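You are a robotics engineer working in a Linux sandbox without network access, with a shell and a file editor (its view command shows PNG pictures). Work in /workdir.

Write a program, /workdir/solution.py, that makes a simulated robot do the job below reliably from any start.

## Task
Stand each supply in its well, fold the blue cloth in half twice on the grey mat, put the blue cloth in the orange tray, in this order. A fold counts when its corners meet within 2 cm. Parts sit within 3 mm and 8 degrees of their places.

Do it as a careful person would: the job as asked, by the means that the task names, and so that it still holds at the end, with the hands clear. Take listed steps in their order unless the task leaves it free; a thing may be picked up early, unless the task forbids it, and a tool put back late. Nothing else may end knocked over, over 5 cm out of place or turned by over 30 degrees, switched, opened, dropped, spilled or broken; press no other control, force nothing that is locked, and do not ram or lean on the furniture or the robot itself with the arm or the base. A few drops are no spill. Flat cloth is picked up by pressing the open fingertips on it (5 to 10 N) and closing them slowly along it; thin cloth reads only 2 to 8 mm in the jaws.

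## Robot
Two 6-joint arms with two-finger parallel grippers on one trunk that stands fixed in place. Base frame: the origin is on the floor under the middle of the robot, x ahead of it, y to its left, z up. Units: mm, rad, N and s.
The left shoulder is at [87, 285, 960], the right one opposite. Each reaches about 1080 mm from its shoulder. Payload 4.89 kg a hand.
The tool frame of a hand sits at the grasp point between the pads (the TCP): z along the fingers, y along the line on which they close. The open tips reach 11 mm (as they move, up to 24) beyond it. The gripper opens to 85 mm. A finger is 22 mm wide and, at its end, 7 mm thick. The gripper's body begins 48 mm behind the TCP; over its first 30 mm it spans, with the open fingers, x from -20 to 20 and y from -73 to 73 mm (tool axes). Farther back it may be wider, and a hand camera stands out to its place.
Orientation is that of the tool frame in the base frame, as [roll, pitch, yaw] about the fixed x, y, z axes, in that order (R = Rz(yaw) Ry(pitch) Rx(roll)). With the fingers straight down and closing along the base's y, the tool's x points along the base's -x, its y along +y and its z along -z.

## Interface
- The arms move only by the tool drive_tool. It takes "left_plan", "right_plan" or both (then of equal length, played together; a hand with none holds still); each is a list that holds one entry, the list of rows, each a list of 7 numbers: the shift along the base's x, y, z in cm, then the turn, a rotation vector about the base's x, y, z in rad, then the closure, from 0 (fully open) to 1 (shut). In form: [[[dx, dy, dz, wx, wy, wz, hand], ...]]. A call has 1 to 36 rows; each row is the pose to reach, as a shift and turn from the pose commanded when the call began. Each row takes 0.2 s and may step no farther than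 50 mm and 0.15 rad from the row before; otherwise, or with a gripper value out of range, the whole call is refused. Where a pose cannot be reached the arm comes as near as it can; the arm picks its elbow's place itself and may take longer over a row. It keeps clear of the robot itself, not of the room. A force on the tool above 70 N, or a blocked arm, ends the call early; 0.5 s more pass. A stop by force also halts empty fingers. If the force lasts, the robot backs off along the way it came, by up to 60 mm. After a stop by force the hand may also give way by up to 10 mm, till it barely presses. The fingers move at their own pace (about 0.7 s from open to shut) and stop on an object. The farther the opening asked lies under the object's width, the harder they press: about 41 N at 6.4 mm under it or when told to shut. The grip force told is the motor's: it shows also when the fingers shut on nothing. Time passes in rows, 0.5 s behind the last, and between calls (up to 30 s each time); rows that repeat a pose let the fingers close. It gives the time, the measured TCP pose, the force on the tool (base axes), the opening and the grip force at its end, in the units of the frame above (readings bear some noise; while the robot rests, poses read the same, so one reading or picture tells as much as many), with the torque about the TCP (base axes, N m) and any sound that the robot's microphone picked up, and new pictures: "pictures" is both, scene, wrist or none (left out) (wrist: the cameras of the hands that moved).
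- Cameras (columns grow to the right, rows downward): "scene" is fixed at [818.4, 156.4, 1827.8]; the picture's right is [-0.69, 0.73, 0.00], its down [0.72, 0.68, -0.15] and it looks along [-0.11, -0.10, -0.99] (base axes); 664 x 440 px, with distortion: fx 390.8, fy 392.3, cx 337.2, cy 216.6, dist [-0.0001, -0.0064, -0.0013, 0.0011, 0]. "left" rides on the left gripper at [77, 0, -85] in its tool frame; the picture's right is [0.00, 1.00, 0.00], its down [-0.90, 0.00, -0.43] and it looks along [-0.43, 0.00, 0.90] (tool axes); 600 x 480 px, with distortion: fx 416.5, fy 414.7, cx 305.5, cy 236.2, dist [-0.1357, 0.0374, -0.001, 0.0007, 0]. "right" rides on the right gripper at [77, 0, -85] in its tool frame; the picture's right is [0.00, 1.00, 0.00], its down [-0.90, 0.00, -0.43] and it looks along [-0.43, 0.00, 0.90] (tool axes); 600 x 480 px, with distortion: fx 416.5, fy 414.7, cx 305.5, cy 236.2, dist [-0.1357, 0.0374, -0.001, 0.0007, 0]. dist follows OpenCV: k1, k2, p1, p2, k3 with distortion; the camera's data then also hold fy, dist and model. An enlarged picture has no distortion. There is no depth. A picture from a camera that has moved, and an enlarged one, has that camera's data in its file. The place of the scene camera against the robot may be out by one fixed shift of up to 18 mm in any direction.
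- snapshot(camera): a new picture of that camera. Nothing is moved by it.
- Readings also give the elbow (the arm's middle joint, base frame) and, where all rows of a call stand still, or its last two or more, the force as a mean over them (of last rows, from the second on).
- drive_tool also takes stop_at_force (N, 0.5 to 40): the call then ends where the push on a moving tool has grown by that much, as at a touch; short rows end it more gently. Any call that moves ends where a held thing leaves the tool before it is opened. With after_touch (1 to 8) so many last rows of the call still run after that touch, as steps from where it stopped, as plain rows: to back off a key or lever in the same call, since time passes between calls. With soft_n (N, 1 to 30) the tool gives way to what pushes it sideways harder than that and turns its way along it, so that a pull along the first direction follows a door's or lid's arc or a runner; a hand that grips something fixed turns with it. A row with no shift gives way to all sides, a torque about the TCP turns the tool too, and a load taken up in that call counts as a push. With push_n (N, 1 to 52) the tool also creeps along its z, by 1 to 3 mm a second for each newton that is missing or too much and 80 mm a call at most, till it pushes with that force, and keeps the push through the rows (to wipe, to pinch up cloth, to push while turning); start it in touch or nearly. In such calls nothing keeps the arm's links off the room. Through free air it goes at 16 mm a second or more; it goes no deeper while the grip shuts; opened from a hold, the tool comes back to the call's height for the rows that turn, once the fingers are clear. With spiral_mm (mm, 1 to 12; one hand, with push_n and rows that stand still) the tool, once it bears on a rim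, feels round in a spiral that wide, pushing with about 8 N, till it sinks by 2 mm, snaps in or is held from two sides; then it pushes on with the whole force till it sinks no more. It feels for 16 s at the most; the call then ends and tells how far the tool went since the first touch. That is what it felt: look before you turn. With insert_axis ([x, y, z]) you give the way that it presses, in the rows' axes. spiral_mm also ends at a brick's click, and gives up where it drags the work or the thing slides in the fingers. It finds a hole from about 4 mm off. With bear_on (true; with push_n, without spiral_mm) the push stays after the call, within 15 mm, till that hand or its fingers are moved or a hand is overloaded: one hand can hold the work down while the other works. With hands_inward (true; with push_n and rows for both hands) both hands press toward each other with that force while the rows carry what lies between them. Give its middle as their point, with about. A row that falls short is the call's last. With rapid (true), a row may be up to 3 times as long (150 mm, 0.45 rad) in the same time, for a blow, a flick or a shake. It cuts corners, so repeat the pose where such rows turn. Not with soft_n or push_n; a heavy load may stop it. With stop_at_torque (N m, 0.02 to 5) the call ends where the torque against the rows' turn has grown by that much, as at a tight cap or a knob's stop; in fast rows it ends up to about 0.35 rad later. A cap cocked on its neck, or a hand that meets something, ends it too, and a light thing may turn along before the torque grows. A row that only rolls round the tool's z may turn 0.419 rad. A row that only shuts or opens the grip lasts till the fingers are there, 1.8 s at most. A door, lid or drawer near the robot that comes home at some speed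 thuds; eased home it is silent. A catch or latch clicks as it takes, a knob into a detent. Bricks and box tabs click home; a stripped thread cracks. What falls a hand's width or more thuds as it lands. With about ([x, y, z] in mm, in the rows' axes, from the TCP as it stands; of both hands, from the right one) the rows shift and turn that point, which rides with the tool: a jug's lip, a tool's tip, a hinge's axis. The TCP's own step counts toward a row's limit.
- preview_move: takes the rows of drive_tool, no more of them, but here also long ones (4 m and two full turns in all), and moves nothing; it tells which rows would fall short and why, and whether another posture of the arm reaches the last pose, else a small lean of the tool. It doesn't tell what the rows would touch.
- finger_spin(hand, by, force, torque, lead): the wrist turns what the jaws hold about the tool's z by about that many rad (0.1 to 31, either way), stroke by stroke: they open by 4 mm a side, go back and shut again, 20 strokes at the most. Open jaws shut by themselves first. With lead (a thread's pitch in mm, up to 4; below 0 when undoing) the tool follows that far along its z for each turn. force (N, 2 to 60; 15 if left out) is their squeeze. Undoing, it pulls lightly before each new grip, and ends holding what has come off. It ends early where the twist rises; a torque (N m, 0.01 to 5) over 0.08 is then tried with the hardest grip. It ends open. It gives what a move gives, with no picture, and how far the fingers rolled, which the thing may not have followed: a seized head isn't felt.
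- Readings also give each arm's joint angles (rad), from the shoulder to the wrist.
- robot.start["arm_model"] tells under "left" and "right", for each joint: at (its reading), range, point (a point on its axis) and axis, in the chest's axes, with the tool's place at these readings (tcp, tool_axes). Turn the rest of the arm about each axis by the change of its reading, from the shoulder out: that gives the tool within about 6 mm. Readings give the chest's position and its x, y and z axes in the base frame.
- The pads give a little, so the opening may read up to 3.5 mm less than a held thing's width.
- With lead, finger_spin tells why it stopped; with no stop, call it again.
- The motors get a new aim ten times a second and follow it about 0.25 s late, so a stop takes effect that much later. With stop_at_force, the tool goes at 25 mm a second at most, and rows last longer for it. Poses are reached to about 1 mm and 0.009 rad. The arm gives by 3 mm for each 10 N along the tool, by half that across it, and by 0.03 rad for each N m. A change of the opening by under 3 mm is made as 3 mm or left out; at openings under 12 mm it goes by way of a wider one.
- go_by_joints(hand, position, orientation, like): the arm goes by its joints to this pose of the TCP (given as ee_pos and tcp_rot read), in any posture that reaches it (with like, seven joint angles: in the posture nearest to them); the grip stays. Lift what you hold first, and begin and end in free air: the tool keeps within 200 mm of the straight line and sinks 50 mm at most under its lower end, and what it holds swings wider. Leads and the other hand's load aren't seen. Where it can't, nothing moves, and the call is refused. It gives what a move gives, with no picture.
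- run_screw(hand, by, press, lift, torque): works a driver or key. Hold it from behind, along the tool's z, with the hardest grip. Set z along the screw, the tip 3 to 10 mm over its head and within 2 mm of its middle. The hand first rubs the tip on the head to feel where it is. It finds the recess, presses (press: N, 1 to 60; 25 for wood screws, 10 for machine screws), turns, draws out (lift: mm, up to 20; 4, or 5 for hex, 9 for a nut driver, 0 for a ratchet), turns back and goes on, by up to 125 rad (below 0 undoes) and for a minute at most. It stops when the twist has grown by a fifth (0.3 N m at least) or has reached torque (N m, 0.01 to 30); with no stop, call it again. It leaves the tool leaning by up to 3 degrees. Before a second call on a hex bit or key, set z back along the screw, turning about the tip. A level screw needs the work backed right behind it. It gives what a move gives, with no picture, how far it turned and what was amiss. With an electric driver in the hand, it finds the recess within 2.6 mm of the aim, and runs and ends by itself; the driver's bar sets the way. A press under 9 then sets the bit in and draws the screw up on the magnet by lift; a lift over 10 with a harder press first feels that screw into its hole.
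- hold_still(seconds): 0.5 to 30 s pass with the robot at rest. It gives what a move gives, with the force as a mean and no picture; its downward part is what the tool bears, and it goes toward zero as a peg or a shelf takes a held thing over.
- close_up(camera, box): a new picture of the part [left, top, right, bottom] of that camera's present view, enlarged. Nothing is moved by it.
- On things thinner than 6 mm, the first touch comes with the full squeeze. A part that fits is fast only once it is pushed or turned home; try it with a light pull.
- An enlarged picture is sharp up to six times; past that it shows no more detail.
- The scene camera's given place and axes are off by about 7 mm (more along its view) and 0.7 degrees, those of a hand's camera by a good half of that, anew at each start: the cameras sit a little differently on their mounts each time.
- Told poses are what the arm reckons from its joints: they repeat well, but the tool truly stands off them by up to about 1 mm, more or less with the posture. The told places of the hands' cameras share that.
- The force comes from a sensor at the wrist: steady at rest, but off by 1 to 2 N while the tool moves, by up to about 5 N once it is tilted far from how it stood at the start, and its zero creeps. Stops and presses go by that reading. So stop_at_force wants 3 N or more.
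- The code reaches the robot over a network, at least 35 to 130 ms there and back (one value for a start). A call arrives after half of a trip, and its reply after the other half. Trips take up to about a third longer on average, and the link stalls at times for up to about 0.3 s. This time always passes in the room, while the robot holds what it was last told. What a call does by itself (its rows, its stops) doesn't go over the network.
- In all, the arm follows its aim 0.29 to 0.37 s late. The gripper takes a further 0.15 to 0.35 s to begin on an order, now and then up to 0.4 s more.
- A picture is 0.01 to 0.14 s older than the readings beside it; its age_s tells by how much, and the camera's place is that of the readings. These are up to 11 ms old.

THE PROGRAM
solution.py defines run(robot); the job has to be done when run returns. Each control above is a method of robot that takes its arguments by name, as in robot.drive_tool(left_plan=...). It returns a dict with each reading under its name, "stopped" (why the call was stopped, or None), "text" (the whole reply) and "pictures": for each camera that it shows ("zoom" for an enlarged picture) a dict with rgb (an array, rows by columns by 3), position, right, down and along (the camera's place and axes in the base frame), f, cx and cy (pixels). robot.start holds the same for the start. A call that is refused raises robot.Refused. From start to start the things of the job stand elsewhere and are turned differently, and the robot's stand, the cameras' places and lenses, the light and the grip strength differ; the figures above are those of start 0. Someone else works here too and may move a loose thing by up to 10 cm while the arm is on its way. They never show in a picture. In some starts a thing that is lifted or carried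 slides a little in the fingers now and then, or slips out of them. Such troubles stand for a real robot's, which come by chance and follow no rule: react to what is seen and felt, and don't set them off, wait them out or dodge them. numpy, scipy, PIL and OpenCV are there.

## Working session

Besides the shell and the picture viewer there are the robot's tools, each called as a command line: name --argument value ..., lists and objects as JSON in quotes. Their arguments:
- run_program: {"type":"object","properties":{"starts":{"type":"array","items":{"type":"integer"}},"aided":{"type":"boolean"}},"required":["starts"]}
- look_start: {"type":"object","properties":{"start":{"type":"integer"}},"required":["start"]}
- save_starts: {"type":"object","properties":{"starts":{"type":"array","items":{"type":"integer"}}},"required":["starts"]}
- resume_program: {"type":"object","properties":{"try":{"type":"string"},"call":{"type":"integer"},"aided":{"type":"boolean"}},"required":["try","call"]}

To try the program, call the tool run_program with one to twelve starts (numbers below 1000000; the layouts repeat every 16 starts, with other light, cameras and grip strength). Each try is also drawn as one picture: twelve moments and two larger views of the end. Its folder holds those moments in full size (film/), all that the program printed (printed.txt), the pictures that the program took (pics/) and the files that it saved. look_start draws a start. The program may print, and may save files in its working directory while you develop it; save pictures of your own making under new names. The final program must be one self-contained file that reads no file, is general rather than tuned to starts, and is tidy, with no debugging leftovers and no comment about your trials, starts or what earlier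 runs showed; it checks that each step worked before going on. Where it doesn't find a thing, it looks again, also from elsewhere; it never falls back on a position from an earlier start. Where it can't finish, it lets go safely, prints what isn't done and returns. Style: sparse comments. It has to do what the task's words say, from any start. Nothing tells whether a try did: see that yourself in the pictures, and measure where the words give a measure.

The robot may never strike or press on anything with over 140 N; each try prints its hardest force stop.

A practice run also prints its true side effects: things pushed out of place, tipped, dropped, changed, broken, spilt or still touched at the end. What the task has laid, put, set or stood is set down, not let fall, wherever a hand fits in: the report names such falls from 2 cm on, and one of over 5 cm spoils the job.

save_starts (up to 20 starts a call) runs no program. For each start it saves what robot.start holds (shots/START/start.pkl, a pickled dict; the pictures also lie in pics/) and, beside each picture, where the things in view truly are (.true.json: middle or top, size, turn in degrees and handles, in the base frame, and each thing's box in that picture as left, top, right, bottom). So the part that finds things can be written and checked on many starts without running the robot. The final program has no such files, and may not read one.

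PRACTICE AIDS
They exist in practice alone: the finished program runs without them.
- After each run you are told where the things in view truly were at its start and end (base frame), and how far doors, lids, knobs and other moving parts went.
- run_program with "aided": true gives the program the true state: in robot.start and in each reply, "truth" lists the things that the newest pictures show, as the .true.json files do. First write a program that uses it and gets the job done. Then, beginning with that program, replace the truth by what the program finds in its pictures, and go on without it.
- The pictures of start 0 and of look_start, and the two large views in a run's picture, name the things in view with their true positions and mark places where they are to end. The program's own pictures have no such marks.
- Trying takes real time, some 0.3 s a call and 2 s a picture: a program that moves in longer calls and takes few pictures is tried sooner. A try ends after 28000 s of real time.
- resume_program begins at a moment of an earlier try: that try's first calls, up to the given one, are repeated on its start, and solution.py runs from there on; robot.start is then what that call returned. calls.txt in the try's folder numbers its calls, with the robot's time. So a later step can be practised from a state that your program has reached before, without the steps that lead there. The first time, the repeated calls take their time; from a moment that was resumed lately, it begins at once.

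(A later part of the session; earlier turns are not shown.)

```bash
cd /workdir && cat src/e_cloth.py
```

```text
# ---------------------------------------------------------------- handling the cloth

# Fingertips on the cloth: the point between them, the heading they close along, the heading that is to lie
# along the line of the hands, the stroke that leads to the point, and where a leaning hand goes in further.
Hold = namedtuple("Hold", "point axis way stroke deeper", defaults=(None, np.zeros(2), np.zeros(2)))

# The cloth ends as a rectangle of width and length that begins margin before the line of the hands.
# It is drawn over the mat by drag; with a span, the hands are first parted about that far, till it is taut.
Job = namedtuple("Job", "width length margin drag span")
SPREAD = Job(SIDE, SIDE, 20.0, 30.0, 190.0)
TRIANGLE = Job(320.0, 177.0, 0.0, 30.0, 285.0)
DRAW_OUT = Job(130.0, 310.0, 15.0, 0.0, None)
Course = namedtuple("Course", "steps frames")
CORNER_INSET = 24.0
PINCH_OPENING = 48.0
PRESS_OPENING = 70.0
FLAT_OPENING = 75.0
FLAT_PITCHES = (0.15, 0.3, 0.45, 0.6)
SIDE_OVERHANG = 26.0
TIP_OVERHANG = 36.0
EDGE_GAP = 4.0
FOLD_INSET = 26.0
FOLD_OVER = 0.0


def corner_hold(point, inward, inset, turn=np.pi / 2):
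    """A hold across a corner; turn is the angle from the line of the hands to the corner's inward direction."""
    return Hold(point[:2] + inset * unit(inward), heading(inward) + np.pi / 2, heading(inward) - turn,
                deeper=unit(inward))


def flat_pose(point, way, pitch, splay, flip):
    """Jaws around a sheet that leaves them toward way, pitch below level; splay turns the fingers in its plane."""
    ahead, side = at(np.cos(pitch) * along(way), -np.sin(pitch)), at(across(along(way)), 0)
    y, z = flip * np.cross(ahead, side), np.cos(splay) * ahead + np.sin(splay) * side
    return pose_of(point - PAD_HALF_WIDTH * abs(np.sin(splay)) * ahead, np.c_[np.cross(y, z), y, z])


class FromAbove:
    """What the fingertips do on top of the cloth: pinch it up and lay it out, tug it, slide it."""

    def __init__(self, bench):
        self.bench, self.body, self.plan = bench, bench.body, bench.plan
        self.z = bench.z + 2

    def grasps(self, holds):
        """Ways for the hands to take the holds, as cost and poses in the holds' order, cheapest first."""
        found = []
        for order, flips in product(permutations(HANDS, len(holds)), product((1, -1), repeat=len(holds))):
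            wishes = {}
            for hand, hold, flip in zip(order, holds, flips):
                pose = self.body.arm[hand].unwound(make_pose(at(hold.point, self.z), hold.axis + flip * np.pi / 2))
                wishes[hand] = Wish(pose[:3], pose[3], level=True, hold=hold)
            cost, frame = self.plan.frame(wishes)
            if frame:
                found.append((cost, {h: frame[h] for h in order}))
        return sorted(found, key=lambda grasp: grasp[0])

    def places(self, job):
        """Cost, middle and direction of the spots on the mat where the cloth can lie."""
        found = []
        for turn, x, y in product(np.arange(8) * np.pi / 4, (-75, -45, -15, 20), (-35, 0, 35)):
            half = np.max([abs(turned([job.length / 2, sign * job.width / 2], turn)) for sign in (1, -1)], 0)
            centre, angle = self.bench.middle + turned([x, y], self.bench.angle), self.bench.angle + turn
            hem = [[*centre + turned([job.length / 2 + job.drag, side], angle), self.z + 40, 25]
                   for side in np.linspace(-0.5, 0.5, 7) * job.width]
            if (abs(np.array([x + 18, y])) + half < MAT_HALF + [12, 0]).all() and gap(np.array(hem), self.plan.things) > 0:
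                found.append(((abs(x + 15) + abs(y)) / 400 + 0.02 * abs(wrap(turn)), centre, angle))
        return sorted(found, key=lambda place: place[0])

    def sweep(self, holds, grasp, job, centre, angle):
        """Wishes that lift the holds, bring them over the spot and lay the cloth down behind them."""
        points = np.array([pose[:2] for pose in grasp.values()])
        middle, chord = points.mean(0), points[-1] - points[0]
        first = heading(chord) if len(holds) == 2 else holds[0].way
        turn = wrap(angle - np.pi / 2 - first)
        hang = job.length - 0.6 * job.margin
        line = centre - along(angle) * (job.length / 2 - job.margin)
        top = line + along(angle) * (hang + job.drag)

        def step(centre, part, apart, height, level=False):
            return {h: Wish(at(centre + sign * apart / 2 * along(first + part * turn), pose[2] + height),
                            pose[3] + part * (turn - wrap(hold.way - first)),
                            (pose[4:] @ along(pose[3]), 0.0), level)
                    for (h, pose), hold, sign in zip(grasp.items(), holds, (-1, 1))}

        close = np.clip(norm(chord) - 30, 95, job.span - 60) if job.span else norm(chord)
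        span = job.span or close
        return [step(middle, 0, (close + norm(chord)) / 2, 50), step(middle, 0, close, hang),
                step((middle + top) / 2, 0.5, close, hang + 25), step(top, 1, close, hang + 25),
                step(top, 1, span, hang + 25), step(top, 1, span, hang - 12 - 0.1 * job.drag),
                step((top + line) / 2, 1, span, hang * 0.42), step(line, 1, span, 7, True)]

    def course(self, holds, job):
        """The cheapest course from the holds to a spot on the mat."""
        least, best = np.inf, None
        grasps = self.grasps(holds)
        for (cost, centre, angle), (more, grasp) in product(self.places(job), grasps):
            steps = self.sweep(holds, grasp, job, centre, angle)
            limit = 2 * (least - cost - more)
            if limit > 0 and self.plan.frames(steps[-1:], None, limit)[1]:
                total, frames = self.plan.frames(steps, grasp, limit)
                if frames:
                    least, best = cost + more + total / 2 - 0.05, Course(steps, [grasp] + frames)
        note("plan", job[:2], least, *([(h, p.round(2)) for h, p in f.items()] for f in (best.frames if best else [])[::8]))
        return best

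    def touch(self, frame, opening):
        """Sets the open fingertips on the cloth."""
        if not self.plan.approach({h: raised(pose, 70) for h, pose in frame.items()}, opening):
            return False
        self.body.follow({h: raised(pose, 3 - tip_retreat(opening)) for h, pose in frame.items()}, speed=90)
        return True

    def rise(self, hands):
        self.body.follow({h: raised(self.body.aim[h], 70) for h in hands}, speed=110)

    def held(self, hands):
        return all(self.body.width(h) > 0.8 for h in hands)

    def pinch(self, hands):
        """Presses the fingertips down and closes them slowly along the cloth."""
        body = self.body
        body.grip(hands, *[PINCH_OPENING] * 5, *np.arange(PINCH_OPENING, -1, -4), 0, push_n=8)
        rep(body, "pinch", hands)
        body.follow({h: raised(body.aim[h], 14) for h in hands}, speed=40, opening=0)
        rep(body, "lifted", hands)
        return self.held(hands)

    def stretch(self, course):
        """Parts the hands till the cloth is taut; gives the frames that lay it down at that span."""
        body, frame = self.body, course.frames[5]
        first, second = frame.values()
        ways = {h: sign * unit(second[:3] - first[:3]) for h, sign in zip(frame, (-1, 1))}
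        wide = {h: shifted(frame[h], 20 * ways[h]) for h in frame}
        body.follow(frame, *[wide] * self.plan.passable(frame, wide), speed=12, stop_at_force=3.5)
        rep(body, "taut", frame)
        extra = np.mean([(body.aim[h] - frame[h])[:3] @ ways[h] for h in frame]) - 3
        note("extra", extra)
        for level in (True, False):
            steps = [{h: wish._replace(point=wish.point + extra * ways[h], level=level and wish.level)
                      for h, wish in step.items()} for step in course.steps[5:]]
            frames = self.plan.frames(steps, {h: body.aim[h] for h in frame})[1]
            if frames:
                return frames
        note("NOREPLAN")
        return [{h: shifted(pose, np.clip(extra, -4, 0) * ways[h]) for h, pose in f.items()} for f in course.frames[6:]]

    def lay_out(self, course, job):
        body, frames = self.body, course.frames
        hands = list(frames[0])
        if not self.touch(frames[0], PINCH_OPENING):
            return
        if self.pinch(hands):
            if body.follow(*frames[1:5], speed=110, dwell=3):
                rep(body, "STOPPED", hands)
                self.plan.travel(frames[4])
            rep(body, "up", hands)
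            frames = self.stretch(course) if job.span and self.held(hands) else frames[5:]
            if body.follow(*frames, speed=90, dwell=1):
                rep(body, "STOPPED", hands)
                body.follow(frames[-1], speed=90)
            rep(body, "down", hands)
        body.grip(hands, 15, 30, 45, 60)
        self.rise(hands)

    def tug(self, ends, amount):
        """Presses on two points and draws them apart."""
        body, way = self.body, unit(ends[1] - ends[0])
        holds = [Hold(end + sign * amount / 2 * way, heading(way) + np.pi / 2, stroke=sign * amount / 2 * way)
                 for end, sign in zip(ends, (-1, 1))]
        for _, frame in self.grasps(holds)[:2]:
            strokes = {h: hold.stroke for h, hold in zip(frame, holds)}
            if self.touch({h: shifted(frame[h], -strokes[h]) for h in frame}, 30):
                body.grip(frame, *[30] * 4, push_n=4)
                body.follow({h: shifted(body.aim[h], strokes[h]) for h in frame}, speed=10, push_n=4, stop_at_force=6)
                rep(body, "tugged", frame)
                eased = {h: shifted(body.aim[h], at(-unit(strokes[h]), 2)) for h in frame}
                body.follow(eased, {h: raised(eased[h], 70) for h in frame}, speed=110)
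                return True
        return False

    def slide(self, centre, angle, *stations):
        """Presses on the cloth with fingers spread along the angle and takes it through stations of place and turn."""
        body, hold = self.body, Hold(centre, angle)
        rows = np.array([[*centre, 0.0]] + [[*place, turn] for place, turn in stations])
        rows = np.vstack([np.linspace(a, b, 3 + int(abs(b[2] - a[2]) / 0.4))[1:] for a, b in zip(rows, rows[1:])])
        least, best = np.inf, None
        for cost, grasp in self.grasps([hold]):
            (hand, pose), = grasp.items()
            steps = [{hand: Wish(at(row, self.z), pose[3] + row[2], level=True, hold=hold)} for row in rows]
            more, frames = self.plan.frames(steps, grasp, least - cost)
            if frames:
                least, best = cost + more, [grasp] + frames
        note("shove", least, stations)
        if best is None or not self.touch(best[0], PRESS_OPENING):
            return False
        (hand, first), = best[0].items()
        body.grip([hand], *[PRESS_OPENING] * 5, push_n=4)
        body.move(hand, *(raised(frame[hand], body.aim[hand][2] - first[2]) for frame in best[1:]),
                  speed=50, dwell=1, push_n=4)
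        rep(body, "slid", [hand])
        self.rise([hand])
        return True


class FromTheEdge:
    """Takes what overhangs the table's edge between the flat fingers, which holds every layer in its place.

    A path is a cost and rows of point, way and pitch.
    """

    def __init__(self, bench):
        self.bench, self.body, self.plan = bench, bench.body, bench.plan
        self.z = bench.z + 2

    def before_edge(self, point, way):
        return point - way * (self.bench.inland(point) + EDGE_GAP) / (way @ self.bench.forward)

    def fold_paths(self, near, far, pull):
        """Paths that draw the cloth nearer by pull and bring its overhanging point near onto the point far."""
        way = unit(far - near)
        start = self.before_edge(far, way)
        chord = far + near - 2 * start + FOLD_OVER * way
        arc = [at(start, self.z)] + [at(start - pull * self.bench.forward + part * chord, self.z + height) for part, height
                                     in ((0, 3 + pull / 4), (0.03, 28), (0.22, 72), (0.5, 85), (0.8, 62), (1, 16))]
        paths = []
        for first, last in product(FLAT_PITCHES, (2.2, 1.9, 1.6, 1.3, 1.0)):
            pitches = np.minimum([first, first + pull / 150, first + 0.15 + pull / 150, 1.1, 1.65, 2.0, last], last)
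            paths.append((first + (2.2 - last) / 2, [(point, heading(way), pitch) for point, pitch in zip(arc, pitches)]))
        return paths

    def carry_paths(self, tip, inward, tray, tray_angle):
        """Paths that lift the folded cloth by its overhanging tip and lay it along a diagonal of the tray."""
        start, way = self.before_edge(tip, inward), heading(inward)
        hang = SIDE / np.sqrt(2) - norm(start - tip)
        paths = []
        for first, last, quarter in product(FLAT_PITCHES, (0.9, 1.2), range(4)):
            turn = wrap(tray_angle + (quarter + 0.5) * np.pi / 2 - way)
            end = tray - along(way + turn) * (hang - SIDE / np.sqrt(8))
            top = end + along(way + turn) * (hang + 5)
            if abs(turn) < 1.7:
                rows = [(start, 0, 0, first), (start + 5 * inward, 40, 0, first), (start + 70 * inward, hang + 45, 0, last),
                        (top, hang + 45, turn, last), (top, hang - 5, turn, last),
                        ((top + end) / 2, 0.6 * hang, turn, last), (end, 16, turn, last)]
                paths.append((first + last / 2 + abs(turn) / 5,
                              [(at(point, self.z + height), way + more, pitch) for point, height, more, pitch in rows]))
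        return paths

    def ways(self, hand, paths):
        """Yields cost and poses of the paths that the hand can follow, with its way in and out, cheapest first."""
        options = product(paths, np.arange(-3, 4) * 0.22, (1, -1))
        for (cost, rows), splay, flip in sorted(options, key=lambda option: option[0][0] + option[1] ** 2):
            poses = np.array([flat_pose(*row, splay, flip) for row in rows])
            poses[0] = self.body.arm[hand].unwound(poses[0])
            poses[:, 3] = np.unwrap(poses[:, 3])
            away, closing = unit((poses[-1] - poses[-2])[:2]), tool_frame(poses[-1])[1][:, 1]
            opened = shifted(poses[-1], 16 * at(closing[:2] * np.sign(closing[:2] @ away), abs(closing[2])))
            poses = [shifted(poses[0], -40 * along(rows[0][1])), *poses,
                     opened, shifted(opened, 14 * away), shifted(opened, at(14 * away, 60))]
            if all(self.plan.clear(hand, pose) is not None for pose in poses[:1] + poses[:0:-1]):
                yield cost + splay ** 2, poses

    def course(self, *path_lists):
        """Cost and frames of the best way to follow one path from each list."""
        least, best = np.inf, None
        drawn = {h: self.plan.drawn_back(h) for h in HANDS}
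        for hands in permutations(HANDS, len(path_lists)):
            lists = [list(islice(self.ways(h, paths), 5 * len(hands))) for h, paths in zip(hands, path_lists)]
            for cost, ways in sorted(((sum(w[0] for w in ways), ways) for ways in product(*lists)), key=lambda c: c[0]):
                frames = [dict(zip(hands, poses)) for poses in zip(*(way[1] for way in ways))]
                if cost < least and all(self.plan.passable({**drawn, **a}, {**drawn, **b}, 10.0)
                                        for a, b in zip(frames[:1] + frames, frames)):
                    least, best = cost, frames
        return least, best

    def run(self, frames):
        """Tells whether the cloth was held all the way."""
        body, hands = self.body, list(frames[0])
        if not self.plan.approach(frames[0], FLAT_OPENING):
            return False
        if not body.follow(frames[1], speed=60):
            rep(body, "at edge", hands)
            body.grip(hands, 60, 45, 30, 18, 8, 0, 0)
        rep(body, "flat pinch", hands)
        if not all(0.5 < body.width(h) < 15 for h in hands) and not BLIND:
            body.grip(hands, 20, 40, FLAT_OPENING)
            body.follow(frames[0], speed=60)
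            return False
        stopped = body.follow(*frames[2:-3], speed=70, dwell=1)
        rep(body, "laid", hands)
        if stopped:
            body.follow(frames[-4], speed=70, dwell=1)
        body.play({h: np.linspace(frames[-4][h], frames[-3][h], 5)[1:] for h in hands}, {h: (8, 16, 24, 32) for h in hands})
        body.follow(*frames[-2:], speed=70)
        return not stopped


class Cloth:
    """Spreads the cloth, folds it twice and puts it in the tray."""

    def __init__(self, bench):
        self.bench, self.body, self.plan = bench, bench.body, bench.plan
        self.above, self.edge = FromAbove(bench), FromTheEdge(bench)
        self.z = self.above.z
        self.open_side = np.zeros(2)

    def look(self, near=None):
        bench = self.bench
        bench.stand_back()
        near = bench.middle - 25 * bench.forward if near is None else near
        views = [self.body.enlarge(view, bench.square(near, 210, self.z)) for view in bench.watch]
        sight = Sight(views, bench.white, near, self.z)
        if not sight.views:
            raise Failure("the cloth was not found")
        seen(self, views, sight, near)
        return sight

    def moves(self, sight, shape):
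        """Ways to open the cloth further, as promise, holds and job."""
        corners = [corner for corner in sight.corners(shape)[:5] if corner.quality > 0.12]
        note("corners", *[(c.point.round(), round(heading(c.inward), 2), round(c.quality, 2)) for c in corners])
        far = shape.outline[np.linalg.norm(shape.outline - shape.centre, axis=1).argmax()]
        found = [(0.05, [corner_hold(far, shape.centre - far, 34)], DRAW_OUT)]
        found += [(0.1 * c.quality, [corner_hold(c.point, c.inward, 34)], DRAW_OUT) for c in corners]
        for a, b in permutations(corners, 2):
            start, end = (np.linalg.norm(shape.outline - c.point[:2], axis=1).argmin() for c in (a, b))
            way, chord = (end - start) % len(shape.outline), (b.point - a.point)[:2]
            if 100 < norm(chord) < SIDE + 14 and way < 380:
                job, turns, promise = SPREAD, (np.pi / 4, 3 * np.pi / 4), 1 / (1 + ((way - 240) / 80) ** 2)
            elif norm(chord) > SIDE + 25:
                job, turns, promise = TRIANGLE, (0.0, np.pi), 0.15 * (area(shape.outline) < 0.45 * SIDE ** 2)
            else:
                continue
            holds = [corner_hold(c.point, c.inward, CORNER_INSET, turn) for c, turn in zip((a, b), turns)]
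            found.append((promise * a.quality * b.quality, holds, job))
        return found

    def bring_in_reach(self, middle, holds, job):
        """Slides the cloth to where the hands can take the holds."""
        for inland, aside, turn in product((150, 110), (0, 60, -60), (0, 0.6, -0.6)):
            goal = self.bench.place(inland, aside)
            moved = [Hold(goal + turned(h.point - middle, turn), h.axis + turn, h.way + turn) for h in holds]
            if min(self.bench.inland(h.point) for h in moved) > 35 and self.above.course(moved, job):
                return self.above.slide(middle, heading(holds[0].point - holds[-1].point), (goal, turn))
        return False

    def open_further(self, sight, shape, tries):
        moves = [(promise * np.exp(min(0.1 * tries, 0.7) * self.plan.random.normal()), holds, job)
                 for promise, holds, job in self.moves(sight, shape)]
        for promise, holds, job in sorted(moves, key=lambda move: -move[0]):
            course = self.above.course(holds, job)
            if course:
                note("MOVE", promise, job[:2], [h.point.round() for h in holds])
                return self.above.lay_out(course, job)
            if self.bring_in_reach(shape.outline.mean(0), holds, job):
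                return
        raise Failure("the cloth lies out of reach")

    def square_up(self, corners, slack):
        """Draws out the side or diagonal that falls short the most; False if none does."""
        sides = np.linalg.norm(corners - np.roll(corners, -1, 0), axis=1)
        diagonals = np.linalg.norm(corners[:2] - corners[2:], axis=1)
        needs = [(SIDE + 1 - side, i, (i + 1) % 4) for i, side in enumerate(sides)]
        needs += [(max(diagonals.mean(), (SIDE + 1) * np.sqrt(2)) - length, i, i + 2) for i, length in enumerate(diagonals)]
        inner = corners + 0.2 * (corners.mean(0) - corners)
        note("QUAD", sides.round(), diagonals.round())
        return any(need > 4 + slack and self.above.tug(inner[[i, j]], need + 3) for need, i, j in sorted(needs, reverse=True))

    def comb(self, middle, spot):
        """Lets a tucked spot hang over the table's edge, where it falls open, and draws the cloth back."""
        turn = wrap(heading(self.bench.forward) - heading(middle - spot))
        home, out = self.bench.place(185, 0), self.bench.place(50, 0)
        note("COMB")
        return self.above.slide(middle, heading(middle - spot) + np.pi / 2, (home, turn), (out, turn), (home, turn))

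    def spread(self):
        tugs = combs = 0
        for tries in range(MAXT):
            sight = self.look()
            shape = sight.shape()
            if area(shape.outline) > 0.76 * SIDE ** 2:
                corners = quadrangle(shape)
                blunt = cdist(corners, shape.outline).min(1)
                note("blunt", blunt.round(), area(shape.outline) / SIDE ** 2)
                if blunt.max() > 14 and combs < 2 and self.comb(corners.mean(0), corners[blunt.argmax()]):
                    combs += 1
                    continue
                if tugs < 5 and self.square_up(corners, tugs / 2):
                    tugs += 1
                    continue
                if area(shape.outline) > 0.97 * SIDE ** 2 and blunt.max() < 14:
                    return corners
            self.open_further(sight, shape, tries)
            tugs = combs = 0
        raise Failure("the cloth could not be spread")

    def fold_course(self, corners, open_side):
        """The corners run anticlockwise from the near left one. A sheet is led by both sides, a strip by its open one."""
        sides = [(corners[0], corners[3], 1), (corners[1], corners[2], -1)]
        inset = FOLD_INSET * unit(corners[1] - corners[0])
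        for pull in (0, 30, 58):
            cost, frames = self.edge.course(*(self.edge.fold_paths(near + sign * inset, far + sign * inset, pull)
                                              for near, far, sign in sides if sign * inset @ open_side <= 0))
            if frames:
                break
        return cost + pull / 50, frames

    def fold(self, corners):
        """Slides one end over the table's edge and lays it on the other end."""
        bench, middle = self.bench, corners.mean(0)
        found = []
        for first, aside in product(range(4), (0, -45, 45, -90, 90)):
            points = np.roll(corners, first, 0) - middle
            turn = wrap(bench.angle - np.pi / 2 - heading(points[1] - points[0]))
            points = np.array([turned(point, turn) for point in points])
            width = norm(points[1] - points[0])
            if norm(points[2] - points[1]) > 0.9 * SIDE and abs(aside) + width / 2 < MAT_HALF[1] and abs(turn) < 2.4:
                goal = bench.place(-points[0] @ bench.forward - SIDE_OVERHANG, aside)
                cost = self.fold_course(goal + points, turned(self.open_side, turn))[0]
                found.append((cost + abs(turn) / 3 + norm(goal - middle) / 400, goal, turn, points))
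        for cost, goal, turn, points in sorted(found, key=lambda way: way[0]):
            if cost < np.inf and self.above.slide(middle, bench.angle - turn + SHEET_AXIS * (not self.open_side.any()), (goal, turn)):
                break
        else:
            return False
        open_side = turned(self.open_side, turn)
        rel(self, "edge", bench.forward)
        corners = quadrangle(self.look().shape())
        corners = corners[cdist(goal + points, corners).argmin(1)]
        for near, far in ((0, 3), (1, 2)):
            corners[near] = corners[far] + unit(corners[near] - corners[far]) * norm(points[near] - points[far])
        note("overhang", -bench.inland(corners[:2]), corners.round().ravel())
        cost, frames = self.fold_course(corners, open_side)
        note("foldplan", cost)
        self.open_side = unit(open_side + bench.forward)
        return frames is not None and self.edge.run(frames)

    def stow(self, corners):
        bench, middle = self.bench, corners.mean(0)
        self.plan.park()
        tray = find_tray(self.body.look("scene"), bench)
        inward = middle - corners[(corners @ self.open_side).argmax()]
        found = []
        for swing, aside in product((0, -0.25, 0.25), (0, -45, 45, -90, 90)):
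            way = turned(bench.forward, swing)
            tip = bench.place(0, aside) - TIP_OVERHANG * way
            goal, turn = tip + norm(inward) * way, wrap(heading(way) - heading(inward))
            cost = self.edge.course(self.edge.carry_paths(tip, way, *tray))[0]
            found.append((cost + abs(turn) / 6 + abs(swing) / 2 + norm(goal - middle) / 400, goal, turn, tip, way))
        for cost, goal, turn, tip, way in sorted(found, key=lambda way: way[0]):
            if cost < np.inf and self.above.slide(middle, heading(inward) + np.pi / 2, (goal, turn)):
                break
        else:
            return False
        rel(self, "edge", bench.forward)
        self.look()
        cost, frames = self.edge.course(self.edge.carry_paths(tip, way, *tray))
        note("carryplan", cost, tip)
        self.open_side = unit(next(iter(frames[-1].values()))[:2] - tray[0])
        self.edge.run(frames)
        return tray[0]
```

```bash
cd /workdir && cat src/d_see.py src/dbg.py src/exp.py src/logwrap.py build.sh sm.sh
```

```text
# ---------------------------------------------------------------- seeing the cloth

SIDE = 250.0
TRAY_SIDE = 200.0
TRAY_HEIGHT = 20.0
Corner = namedtuple("Corner", "point inward quality")
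Shape = namedtuple("Shape", "centre angle sides fill outline")


def blueness(view, white):
    shares = balanced(cv2.GaussianBlur(view.rgb.astype(np.float32), (0, 0), 0.8) + 4, white)
    return shares[..., 2] - shares[..., 0]


def cloth_outline(view, white, near, z):
    """The cloth's silhouette in pixels, or None."""
    blue = blueness(view, white)
    lead = blue - np.maximum(0.48 * ndimage.maximum_filter(blue, 5), 0.05)
    mask = np.uint8(cv2.resize(lead, None, fx=3, fy=3, interpolation=cv2.INTER_CUBIC) > 0)
    mask = cv2.morphologyEx(mask, cv2.MORPH_CLOSE, cv2.getStructuringElement(cv2.MORPH_ELLIPSE, (15, 15)))
    for contour in sorted(cv2.findContours(mask, cv2.RETR_EXTERNAL, cv2.CHAIN_APPROX_NONE)[0],
                          key=cv2.contourArea, reverse=True)[:4]:
        pixels = (contour[:, 0] - 1) / 3
        outline = view.on_level(pixels, z)
        if area(outline) > 2500 and norm(outline.mean(0) - near) < 300:
            return pixels
    return None


def area(outline):
    return abs(cv2.contourArea(outline.astype(np.float32)))


def evenly(outline):
    """The outline anticlockwise, with a point each millimetre."""
    outline = ndimage.gaussian_filter1d(outline, 2.0, axis=0, mode="wrap")
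    if cv2.contourArea(outline.astype(np.float32), True) < 0:
        outline = outline[::-1]
    closed = np.vstack([outline, outline[:1]])
    way = np.r_[0, np.cumsum(np.linalg.norm(np.diff(closed, axis=0), axis=1))]
    return np.stack([np.interp(np.arange(0, way[-1]), way, column) for column in closed.T], -1)


def cross(a, b):
    return a[..., 0] * b[..., 1] - a[..., 1] * b[..., 0]


def tips(outline):
    """Pointed places of an even outline: apex, the two edges' directions and bluntness."""
    ahead, behind = np.roll(outline, -7, 0) - outline, outline - np.roll(outline, 7, 0)
    bend = np.arctan2(cross(behind, ahead), (ahead * behind).sum(1))
    found = []
    for i in np.flatnonzero((bend > 0.55) & (bend == ndimage.maximum_filter1d(bend, 13, mode="wrap"))):
        lines = []
        for sign in (1, -1):
            points = outline[(i + sign * np.arange(3, 19)) % len(outline)]
            _, spread, axes = np.linalg.svd(points - points.mean(0))
            lines.append((points.mean(0), axes[0] * np.sign(axes[0] @ (points[-1] - points[0])), spread[1] / 4))
        (p, u, crooked_u), (q, v, crooked_v) = lines
        if cross(u, v) > 0.25:
            apex = p + u * cross(q - p, v) / cross(u, v)
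            blunt = np.linalg.norm(outline - apex, axis=1).min() * norm(u - v)
            found.append((apex, u, v, blunt + 3 * (crooked_u + crooked_v)))
    return found


def beyond(points, centre, halves):
    """How far the points lie outside a parallelogram (negative inside); halves lead to the middles of its sides."""
    normals = np.linalg.inv(halves)
    return ((abs((points - centre) @ normals) - 1) / np.linalg.norm(normals, axis=0)).max(-1)


def fit_sheet(shape, side=None):
    """Middle and halves of the parallelogram that most of the outline runs along, with equal sides if given."""
    def halves(x):
        return np.array([half if side is None else unit(half) * side / 2 for half in x[2:].reshape(2, 2)])

    axes = np.array([along(shape.angle), across(along(shape.angle))])
    shifts = [np.zeros(2)] if side is None else [(side - shape.sides) / 2 * s for s in product((-1, 1), repeat=2)]
    fits = [optimize.least_squares(lambda x: beyond(shape.outline[::3], x[:2], halves(x)),
                                   np.r_[shape.centre + shift @ axes, (axes * shape.sides[:, None] / 2).ravel()],
                                   loss="cauchy", f_scale=2.5) for shift in shifts]
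    x = min(fits, key=lambda fit: fit.cost).x
    return x[:2], halves(x)


def meeting(rays):
    """The point nearest to the rays, each an origin and a direction."""
    flats = [np.eye(len(way)) - np.outer(unit(way), unit(way)) for _, way in rays]
    return np.linalg.lstsq(sum(flats), sum(flat @ origin for flat, (origin, _) in zip(flats, rays)), rcond=None)[0]


def quadrangle(shape):
    """Where the corners of a nearly flat sheet belong, going by the edges that lead to each."""
    centre, halves = fit_sheet(shape)
    shares = (shape.outline - centre) @ np.linalg.inv(halves)
    corners = []
    for signs in np.array([(1, 1), (-1, 1), (-1, -1), (1, -1)]):
        edges = []
        for out, on in permutations((shares * signs).T):
            points = shape.outline[(on > 0.1 * out) & (on < 0.75 * out)].astype(np.float32)
            edges.append(cv2.fitLine(points, cv2.DIST_HUBER, 0, 0.01, 0.01).reshape(2, 2)[::-1])
        corners.append(meeting(edges))
    return np.array(corners)


class Sight:
    """The cloth as several cameras see it at one time."""

    def __init__(self, views, whites, near, z):
        self.z = z
        seen = [(view, cloth_outline(view, whites[view.camera], near, z)) for view in views]
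        self.views = [view for view, pixels in seen if pixels is not None]
        self.outlines = [evenly(view.on_level(pixels, z)) for view, pixels in seen if pixels is not None]

    def shape(self):
        """The rectangle around what all cameras take for cloth."""
        grid = Grid(self.outlines[0].mean(0), 260, 1.0)
        votes = []
        for view, outline in zip(self.views, self.outlines):
            inside = cv2.fillPoly(np.zeros(grid.points.shape[:2], np.uint8), [np.int32(grid.cell(outline).round())], 1)
            votes.append(np.where(view.shows(at(grid.points, self.z)), 4 * inside.astype(int) - 3, 0))
        mask = (sum(votes) > 0).astype(np.uint8)
        contour = max(cv2.findContours(mask, cv2.RETR_EXTERNAL, cv2.CHAIN_APPROX_NONE)[0], key=len)
        outline = evenly(grid.place(contour[:, 0]))
        centre, sides, degrees = cv2.minAreaRect(outline.astype(np.float32))
        angle = np.radians(degrees + 90 * (sides[1] > sides[0]))
        return Shape(np.array(centre), angle, np.sort(sides)[::-1], area(outline) / np.prod(sides), outline)

    def corners(self, shape):
        """Corners of the silhouette on which at least two cameras agree, best first."""
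        marks = [(view, *tip) for view, outline in zip(self.views, self.outlines) for tip in tips(outline)
                 if view.shows(at(tip[0], self.z), 12)]
        found = []
        for group in (*combinations(marks, 3), *combinations(marks, 2)):
            if len({mark[0] for mark in group}) < len(group):
                continue
            rays = [(view.pos, at(apex, self.z) - view.pos) for view, apex, *_ in group]
            point = meeting(rays)
            height = point[2] - self.z
            if not -9 < height < 45 or max(norm(np.cross(point - o, unit(way))) for o, way in rays) > 2 * len(group):
                continue
            inward = unit(sum(unit(u + v) * unit(way)[2] ** 8 for (_, _, u, v, _), (_, way) in zip(group, rays)))
            quality = sum(np.exp(-((np.arccos(u @ v) - 1.62) / 0.5) ** 2) / (1 + (blunt / 5) ** 2)
                          for _, _, u, v, blunt in group)
            fan = [point[:2] + r * turned(inward, a) for r, a in product((12, 22, 32), np.linspace(-0.5, 0.5, 5))]
            flat = np.mean([cv2.pointPolygonTest(shape.outline.astype(np.float32), p, False) > 0 for p in fan])
            found.append(Corner(point, inward, quality * (0.3 + 0.7 * flat ** 2) / (1 + (max(height, 0) / 40) ** 2)))
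        kept = []
        for corner in sorted(found, key=lambda corner: -corner.quality):
            if all(norm(corner.point - other.point) > 15 for other in kept):
                kept.append(corner)
        return kept


def orange(view, bench, grid):
    shares = balanced(view.sample(at(grid.points, bench.table + TRAY_HEIGHT)), bench.white[view.camera])
    return (shares[..., 0] > 0.47) & (shares[..., 1] > shares[..., 2] + 0.04)


def find_tray(view, bench):
    """Middle and direction of the tray, or None."""
    grid = Grid(bench.middle, 600, 2.0, bench.angle)
    for blob in blobs(orange(view, bench, grid), 2000):
        centre, sides, degrees = cv2.minAreaRect(grid.points[blob].astype(np.float32))
        note("tray", centre, sides, degrees)
        if abs(np.subtract(sides, TRAY_SIDE)).max() < 14:
            return np.array(centre), np.radians(degrees)
    return None

import time, pickle, os
T0 = time.time()
np.set_printoptions(precision=3, suppress=True, linewidth=200)
def note(*a):
    print(f"[{time.time()-T0:.0f}]", *[np.round(x,2) if isinstance(x,float) else x for x in a], flush=True)
def tthing(state, name):
    for t in state.get('truth') or []:
        if t['name'] == name: return t
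def tcloth(state): return tthing(state,'blue cloth')
def rep(b, tag, hands=HANDS):
    s = b.state
    t = tcloth(s)
    extra = [l for l in s['text'].split('\n') if not any(l.startswith(k) for k in ('clock','left_','right_','chest','left joints','right joints'))]
    f=lambda v,n=0: ' '.join(f'{x:.{n}f}' for x in v)
    print(f"[{time.time()-T0:.0f}|{s.get('clock')}] {tag}:", *[f"{h[0].upper()}({f(b.pose(h)[:3],1)};{f(b.pose(h)[3:],2)}) F({f(s[h+'_ft_force'],1)}) w{s[h+'_gripper_width']}" for h in hands], *[e[:28] if 'as much' in e else e[:200] for e in extra], ('|'.join(f(c) for c in t['own_corners']), t['lies_open'], t['top_z']) if t and 'own_corners' in t else t or '', flush=True)
def fix_start(robot):
    if 'arm_model' not in robot.start:
        robot.start['arm_model'] = pickle.load(open('/workdir/shots/0/start.pkl','rb'))['arm_model']
def layout():
    return int(os.getcwd().split('start')[-1].split('_')[0]) % 16
NKEEP=[0]
def keep(tag, obj):
    NKEEP[0]+=1
    pickle.dump(obj, open(f'k{NKEEP[0]:03d}_{tag}.pkl','wb'))
def vdump(b, views): return [(v.picture, v.camera, b.error[v.camera]) for v in views]
QUICK=False
def peek(be, cams=('scene',)):
    for c in cams:
        if c=='scene': be.body.enlarge(be.scene, be.square(be.middle, 200, be.z))
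        else: be.body.look(c)
def tr(b):
    t=tcloth(b.robot.snapshot(camera='scene')) if b.robot.start.get('truth') else None
    if t: note('TRUE', '|'.join(' '.join(f'{x:.0f}' for x in c) for c in t['own_corners']), t['lies_open'], t['top_z'])
def save_bench(be):
    d={k:v for k,v in be.__dict__.items() if k not in('body','plan','scene','watch','views')}
    pickle.dump((d, vdump(be.body,be.watch), be.body.error), open('bench.pkl','wb'))
def load_bench(b, path):
    d,w,e=pickle.load(open(path,'rb'))
    be=Bench.__new__(Bench); be.__dict__.update(d); be.body=b; b.error.update(e); be.plan=Planner(b,be.table); be.plan.front=np.r_[along(be.angle), be.middle @ along(be.angle) - 215]
    be.watch=[View(*x) for x in w]; be.scene=be.watch[0]; return be
def get_bench(b):
    import glob
    if b.robot.start['clock']>1:
        n=os.getcwd().split('start')[-1].split('_')[0]
        return load_bench(b, sorted(glob.glob(f'/workdir/runs/*_start{n}/bench.pkl'))[-1])
    be=Bench(b); be.calibrate(); save_bench(be); return be
def variant():
    q=open('/workdir/variants.txt').read().strip().split('\n')
    open('/workdir/variants.txt','w').write('\n'.join(q[1:] or q))
    note('VARIANT',q[0]); return eval('dict('+q[0]+')')
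def gaps(b):
    c=np.array(tcloth(b.robot.snapshot(camera='scene'))['own_corners']); note('GAPS', *[f'{i}{j}:{norm(c[i]-c[j]):.0f}' for i,j in combinations(range(4),2)])
def seen(c, views, sight, near):
    b=c.body; t=tcloth(b.robot.snapshot(camera='scene')) if b.robot.start.get('truth') else None
    keep("look", (vdump(b, views), c.bench.white, near, c.z, t, c.open_side))
    sh=sight.shape()
    note(f'SEEN k{NKEEP[0]}', sh.centre.round(), sh.sides.round(), round(area(sh.outline)/62500,2), tfmt(t))
def tfmt(t):
    if not t: return ''
    c=np.array(t['own_corners'])
    return '|'.join(' '.join(f'{x:.0f}' for x in k) for k in c)+f" open {t['lies_open']} gaps "+' '.join(f'{norm(c[i]-c[j]):.0f}' for i,j in ((0,1),(2,3),(0,3),(1,2),(0,2),(1,3)))
def rel(c, tag, d):
    t=tcloth(c.body.robot.snapshot(camera='scene'))
    if t:
        k=np.array(t['own_corners']); d=unit(d); q=(k[:,:2]-k[:,:2].mean(0))@np.array([d,across(d)]).T
        note('REL',tag,'|'.join(f'{a:.0f} {b:.0f} {z-743:.0f}' for (a,b),z in zip(q,k[:,2])), tfmt(t).split('open')[1])
LEAD1=0.;LEAD2=2.
MAXT=5
def inspect(c,near,tag):
    be=c.bench;b=c.body
    be.plan.park(); vs=[b.enlarge(be.scene,be.square(near,110,be.z))]
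    S=Sight(vs,be.white,near,c.z+4); sh=S.shape(); m,hv=fit_sheet(sh); K=m+np.sign(hv@c.open_side)@hv
    for sl,sw,h in product((.8,.65,.5),(0,.4,-.4,.8,-.8,1.2,-1.2),HANDS[::-1]):
        pose=be.plan.camera_pose(h,at(K,c.z),heading(-c.open_side)+sw,sl,220,0.1)
        if pose[2]>790 and be.plan.clear(h,pose) is not None and be.plan.approach({h:pose},85):
            b.grip([h],85); v=b.look(h); vs.append(b.enlarge(v,be.square(K,45,c.z))); break
    keep(tag,(vdump(b,vs),be.white,near,c.z,tcloth(b.robot.snapshot(camera='scene')),c.open_side))
    return sh

QUICK=True
MAXT=9
BLIND=True
def run(robot):
    global SHEET_AXIS
    b = Body(robot)
    be = get_bench(b)
    be.plan.things=np.array([[*be.middle+turned([30,y],be.angle),790,45] for y in (230,280,330,380,430)])
    c = Cloth(be); k=layout(); SHEET_AXIS=k%2*np.pi/2
    q=c.spread()
    if not c.fold(q): return
    sh=c.look().shape(); rel(c,'F1',be.forward)
    if sh.sides[1]>150 or not c.fold(quadrangle(sh)): return
    sh=c.look().shape(); rel(c,'F2',be.forward)
    tray=c.stow(quadrangle(sh)); be.plan.park(); rel(c,'TRAY',c.open_side)
    inspect(c,tray,'tray')

_run = run
def run(robot):
    import sys, traceback
    keep = sys.stdout
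    sys.stdout = open('log.txt', 'w', buffering=1)
    fix_start(robot)
    try:
        _run(robot)
    except Exception:
        traceback.print_exc(file=sys.stdout); traceback.print_exc(file=keep)
    finally:
        sys.stdout = keep
#!/bin/bash
cd /workdir/src && cat "$@" > ../solution.py && python3 -m py_compile ../solution.py && date
#!/bin/bash
# summary of a run number
cd /workdir; for r in $(ls -d runs/$1_start* | sort -V); do echo "== $r"; grep -E "VAR|REL|MOVE|STOPPED|TROUBLE|slid|SEEN|Error|Failure|extra|tugged|COMB" $r/log.txt | sed -E 's/^\[[0-9|.]+\] //; s/array//g' | awk '{ if ($1=="MOVE") {printf "%s ", ($3=="(250.0,"?"S":($3=="(320.0,"?"T":"D"))} else if ($1=="STOPPED:") {printf "! "} else if ($1=="extra") {printf "e%d ",$2} else if ($1=="slid:") {printf "slide "} else if ($1=="tugged:") {printf "TUG "} else if ($1=="QUAD"||$1=="blunt") {gsub(/\. /," "); printf "%s ",$0} else if ($1=="SEEN") {match($0,/open [0-9.]+/); printf "(%s) ", substr($0,RSTART+5,RLENGTH-5)} else if ($1=="TRAVEL") {printf "TT "} else print substr($0,1,120) }'; echo; done
```

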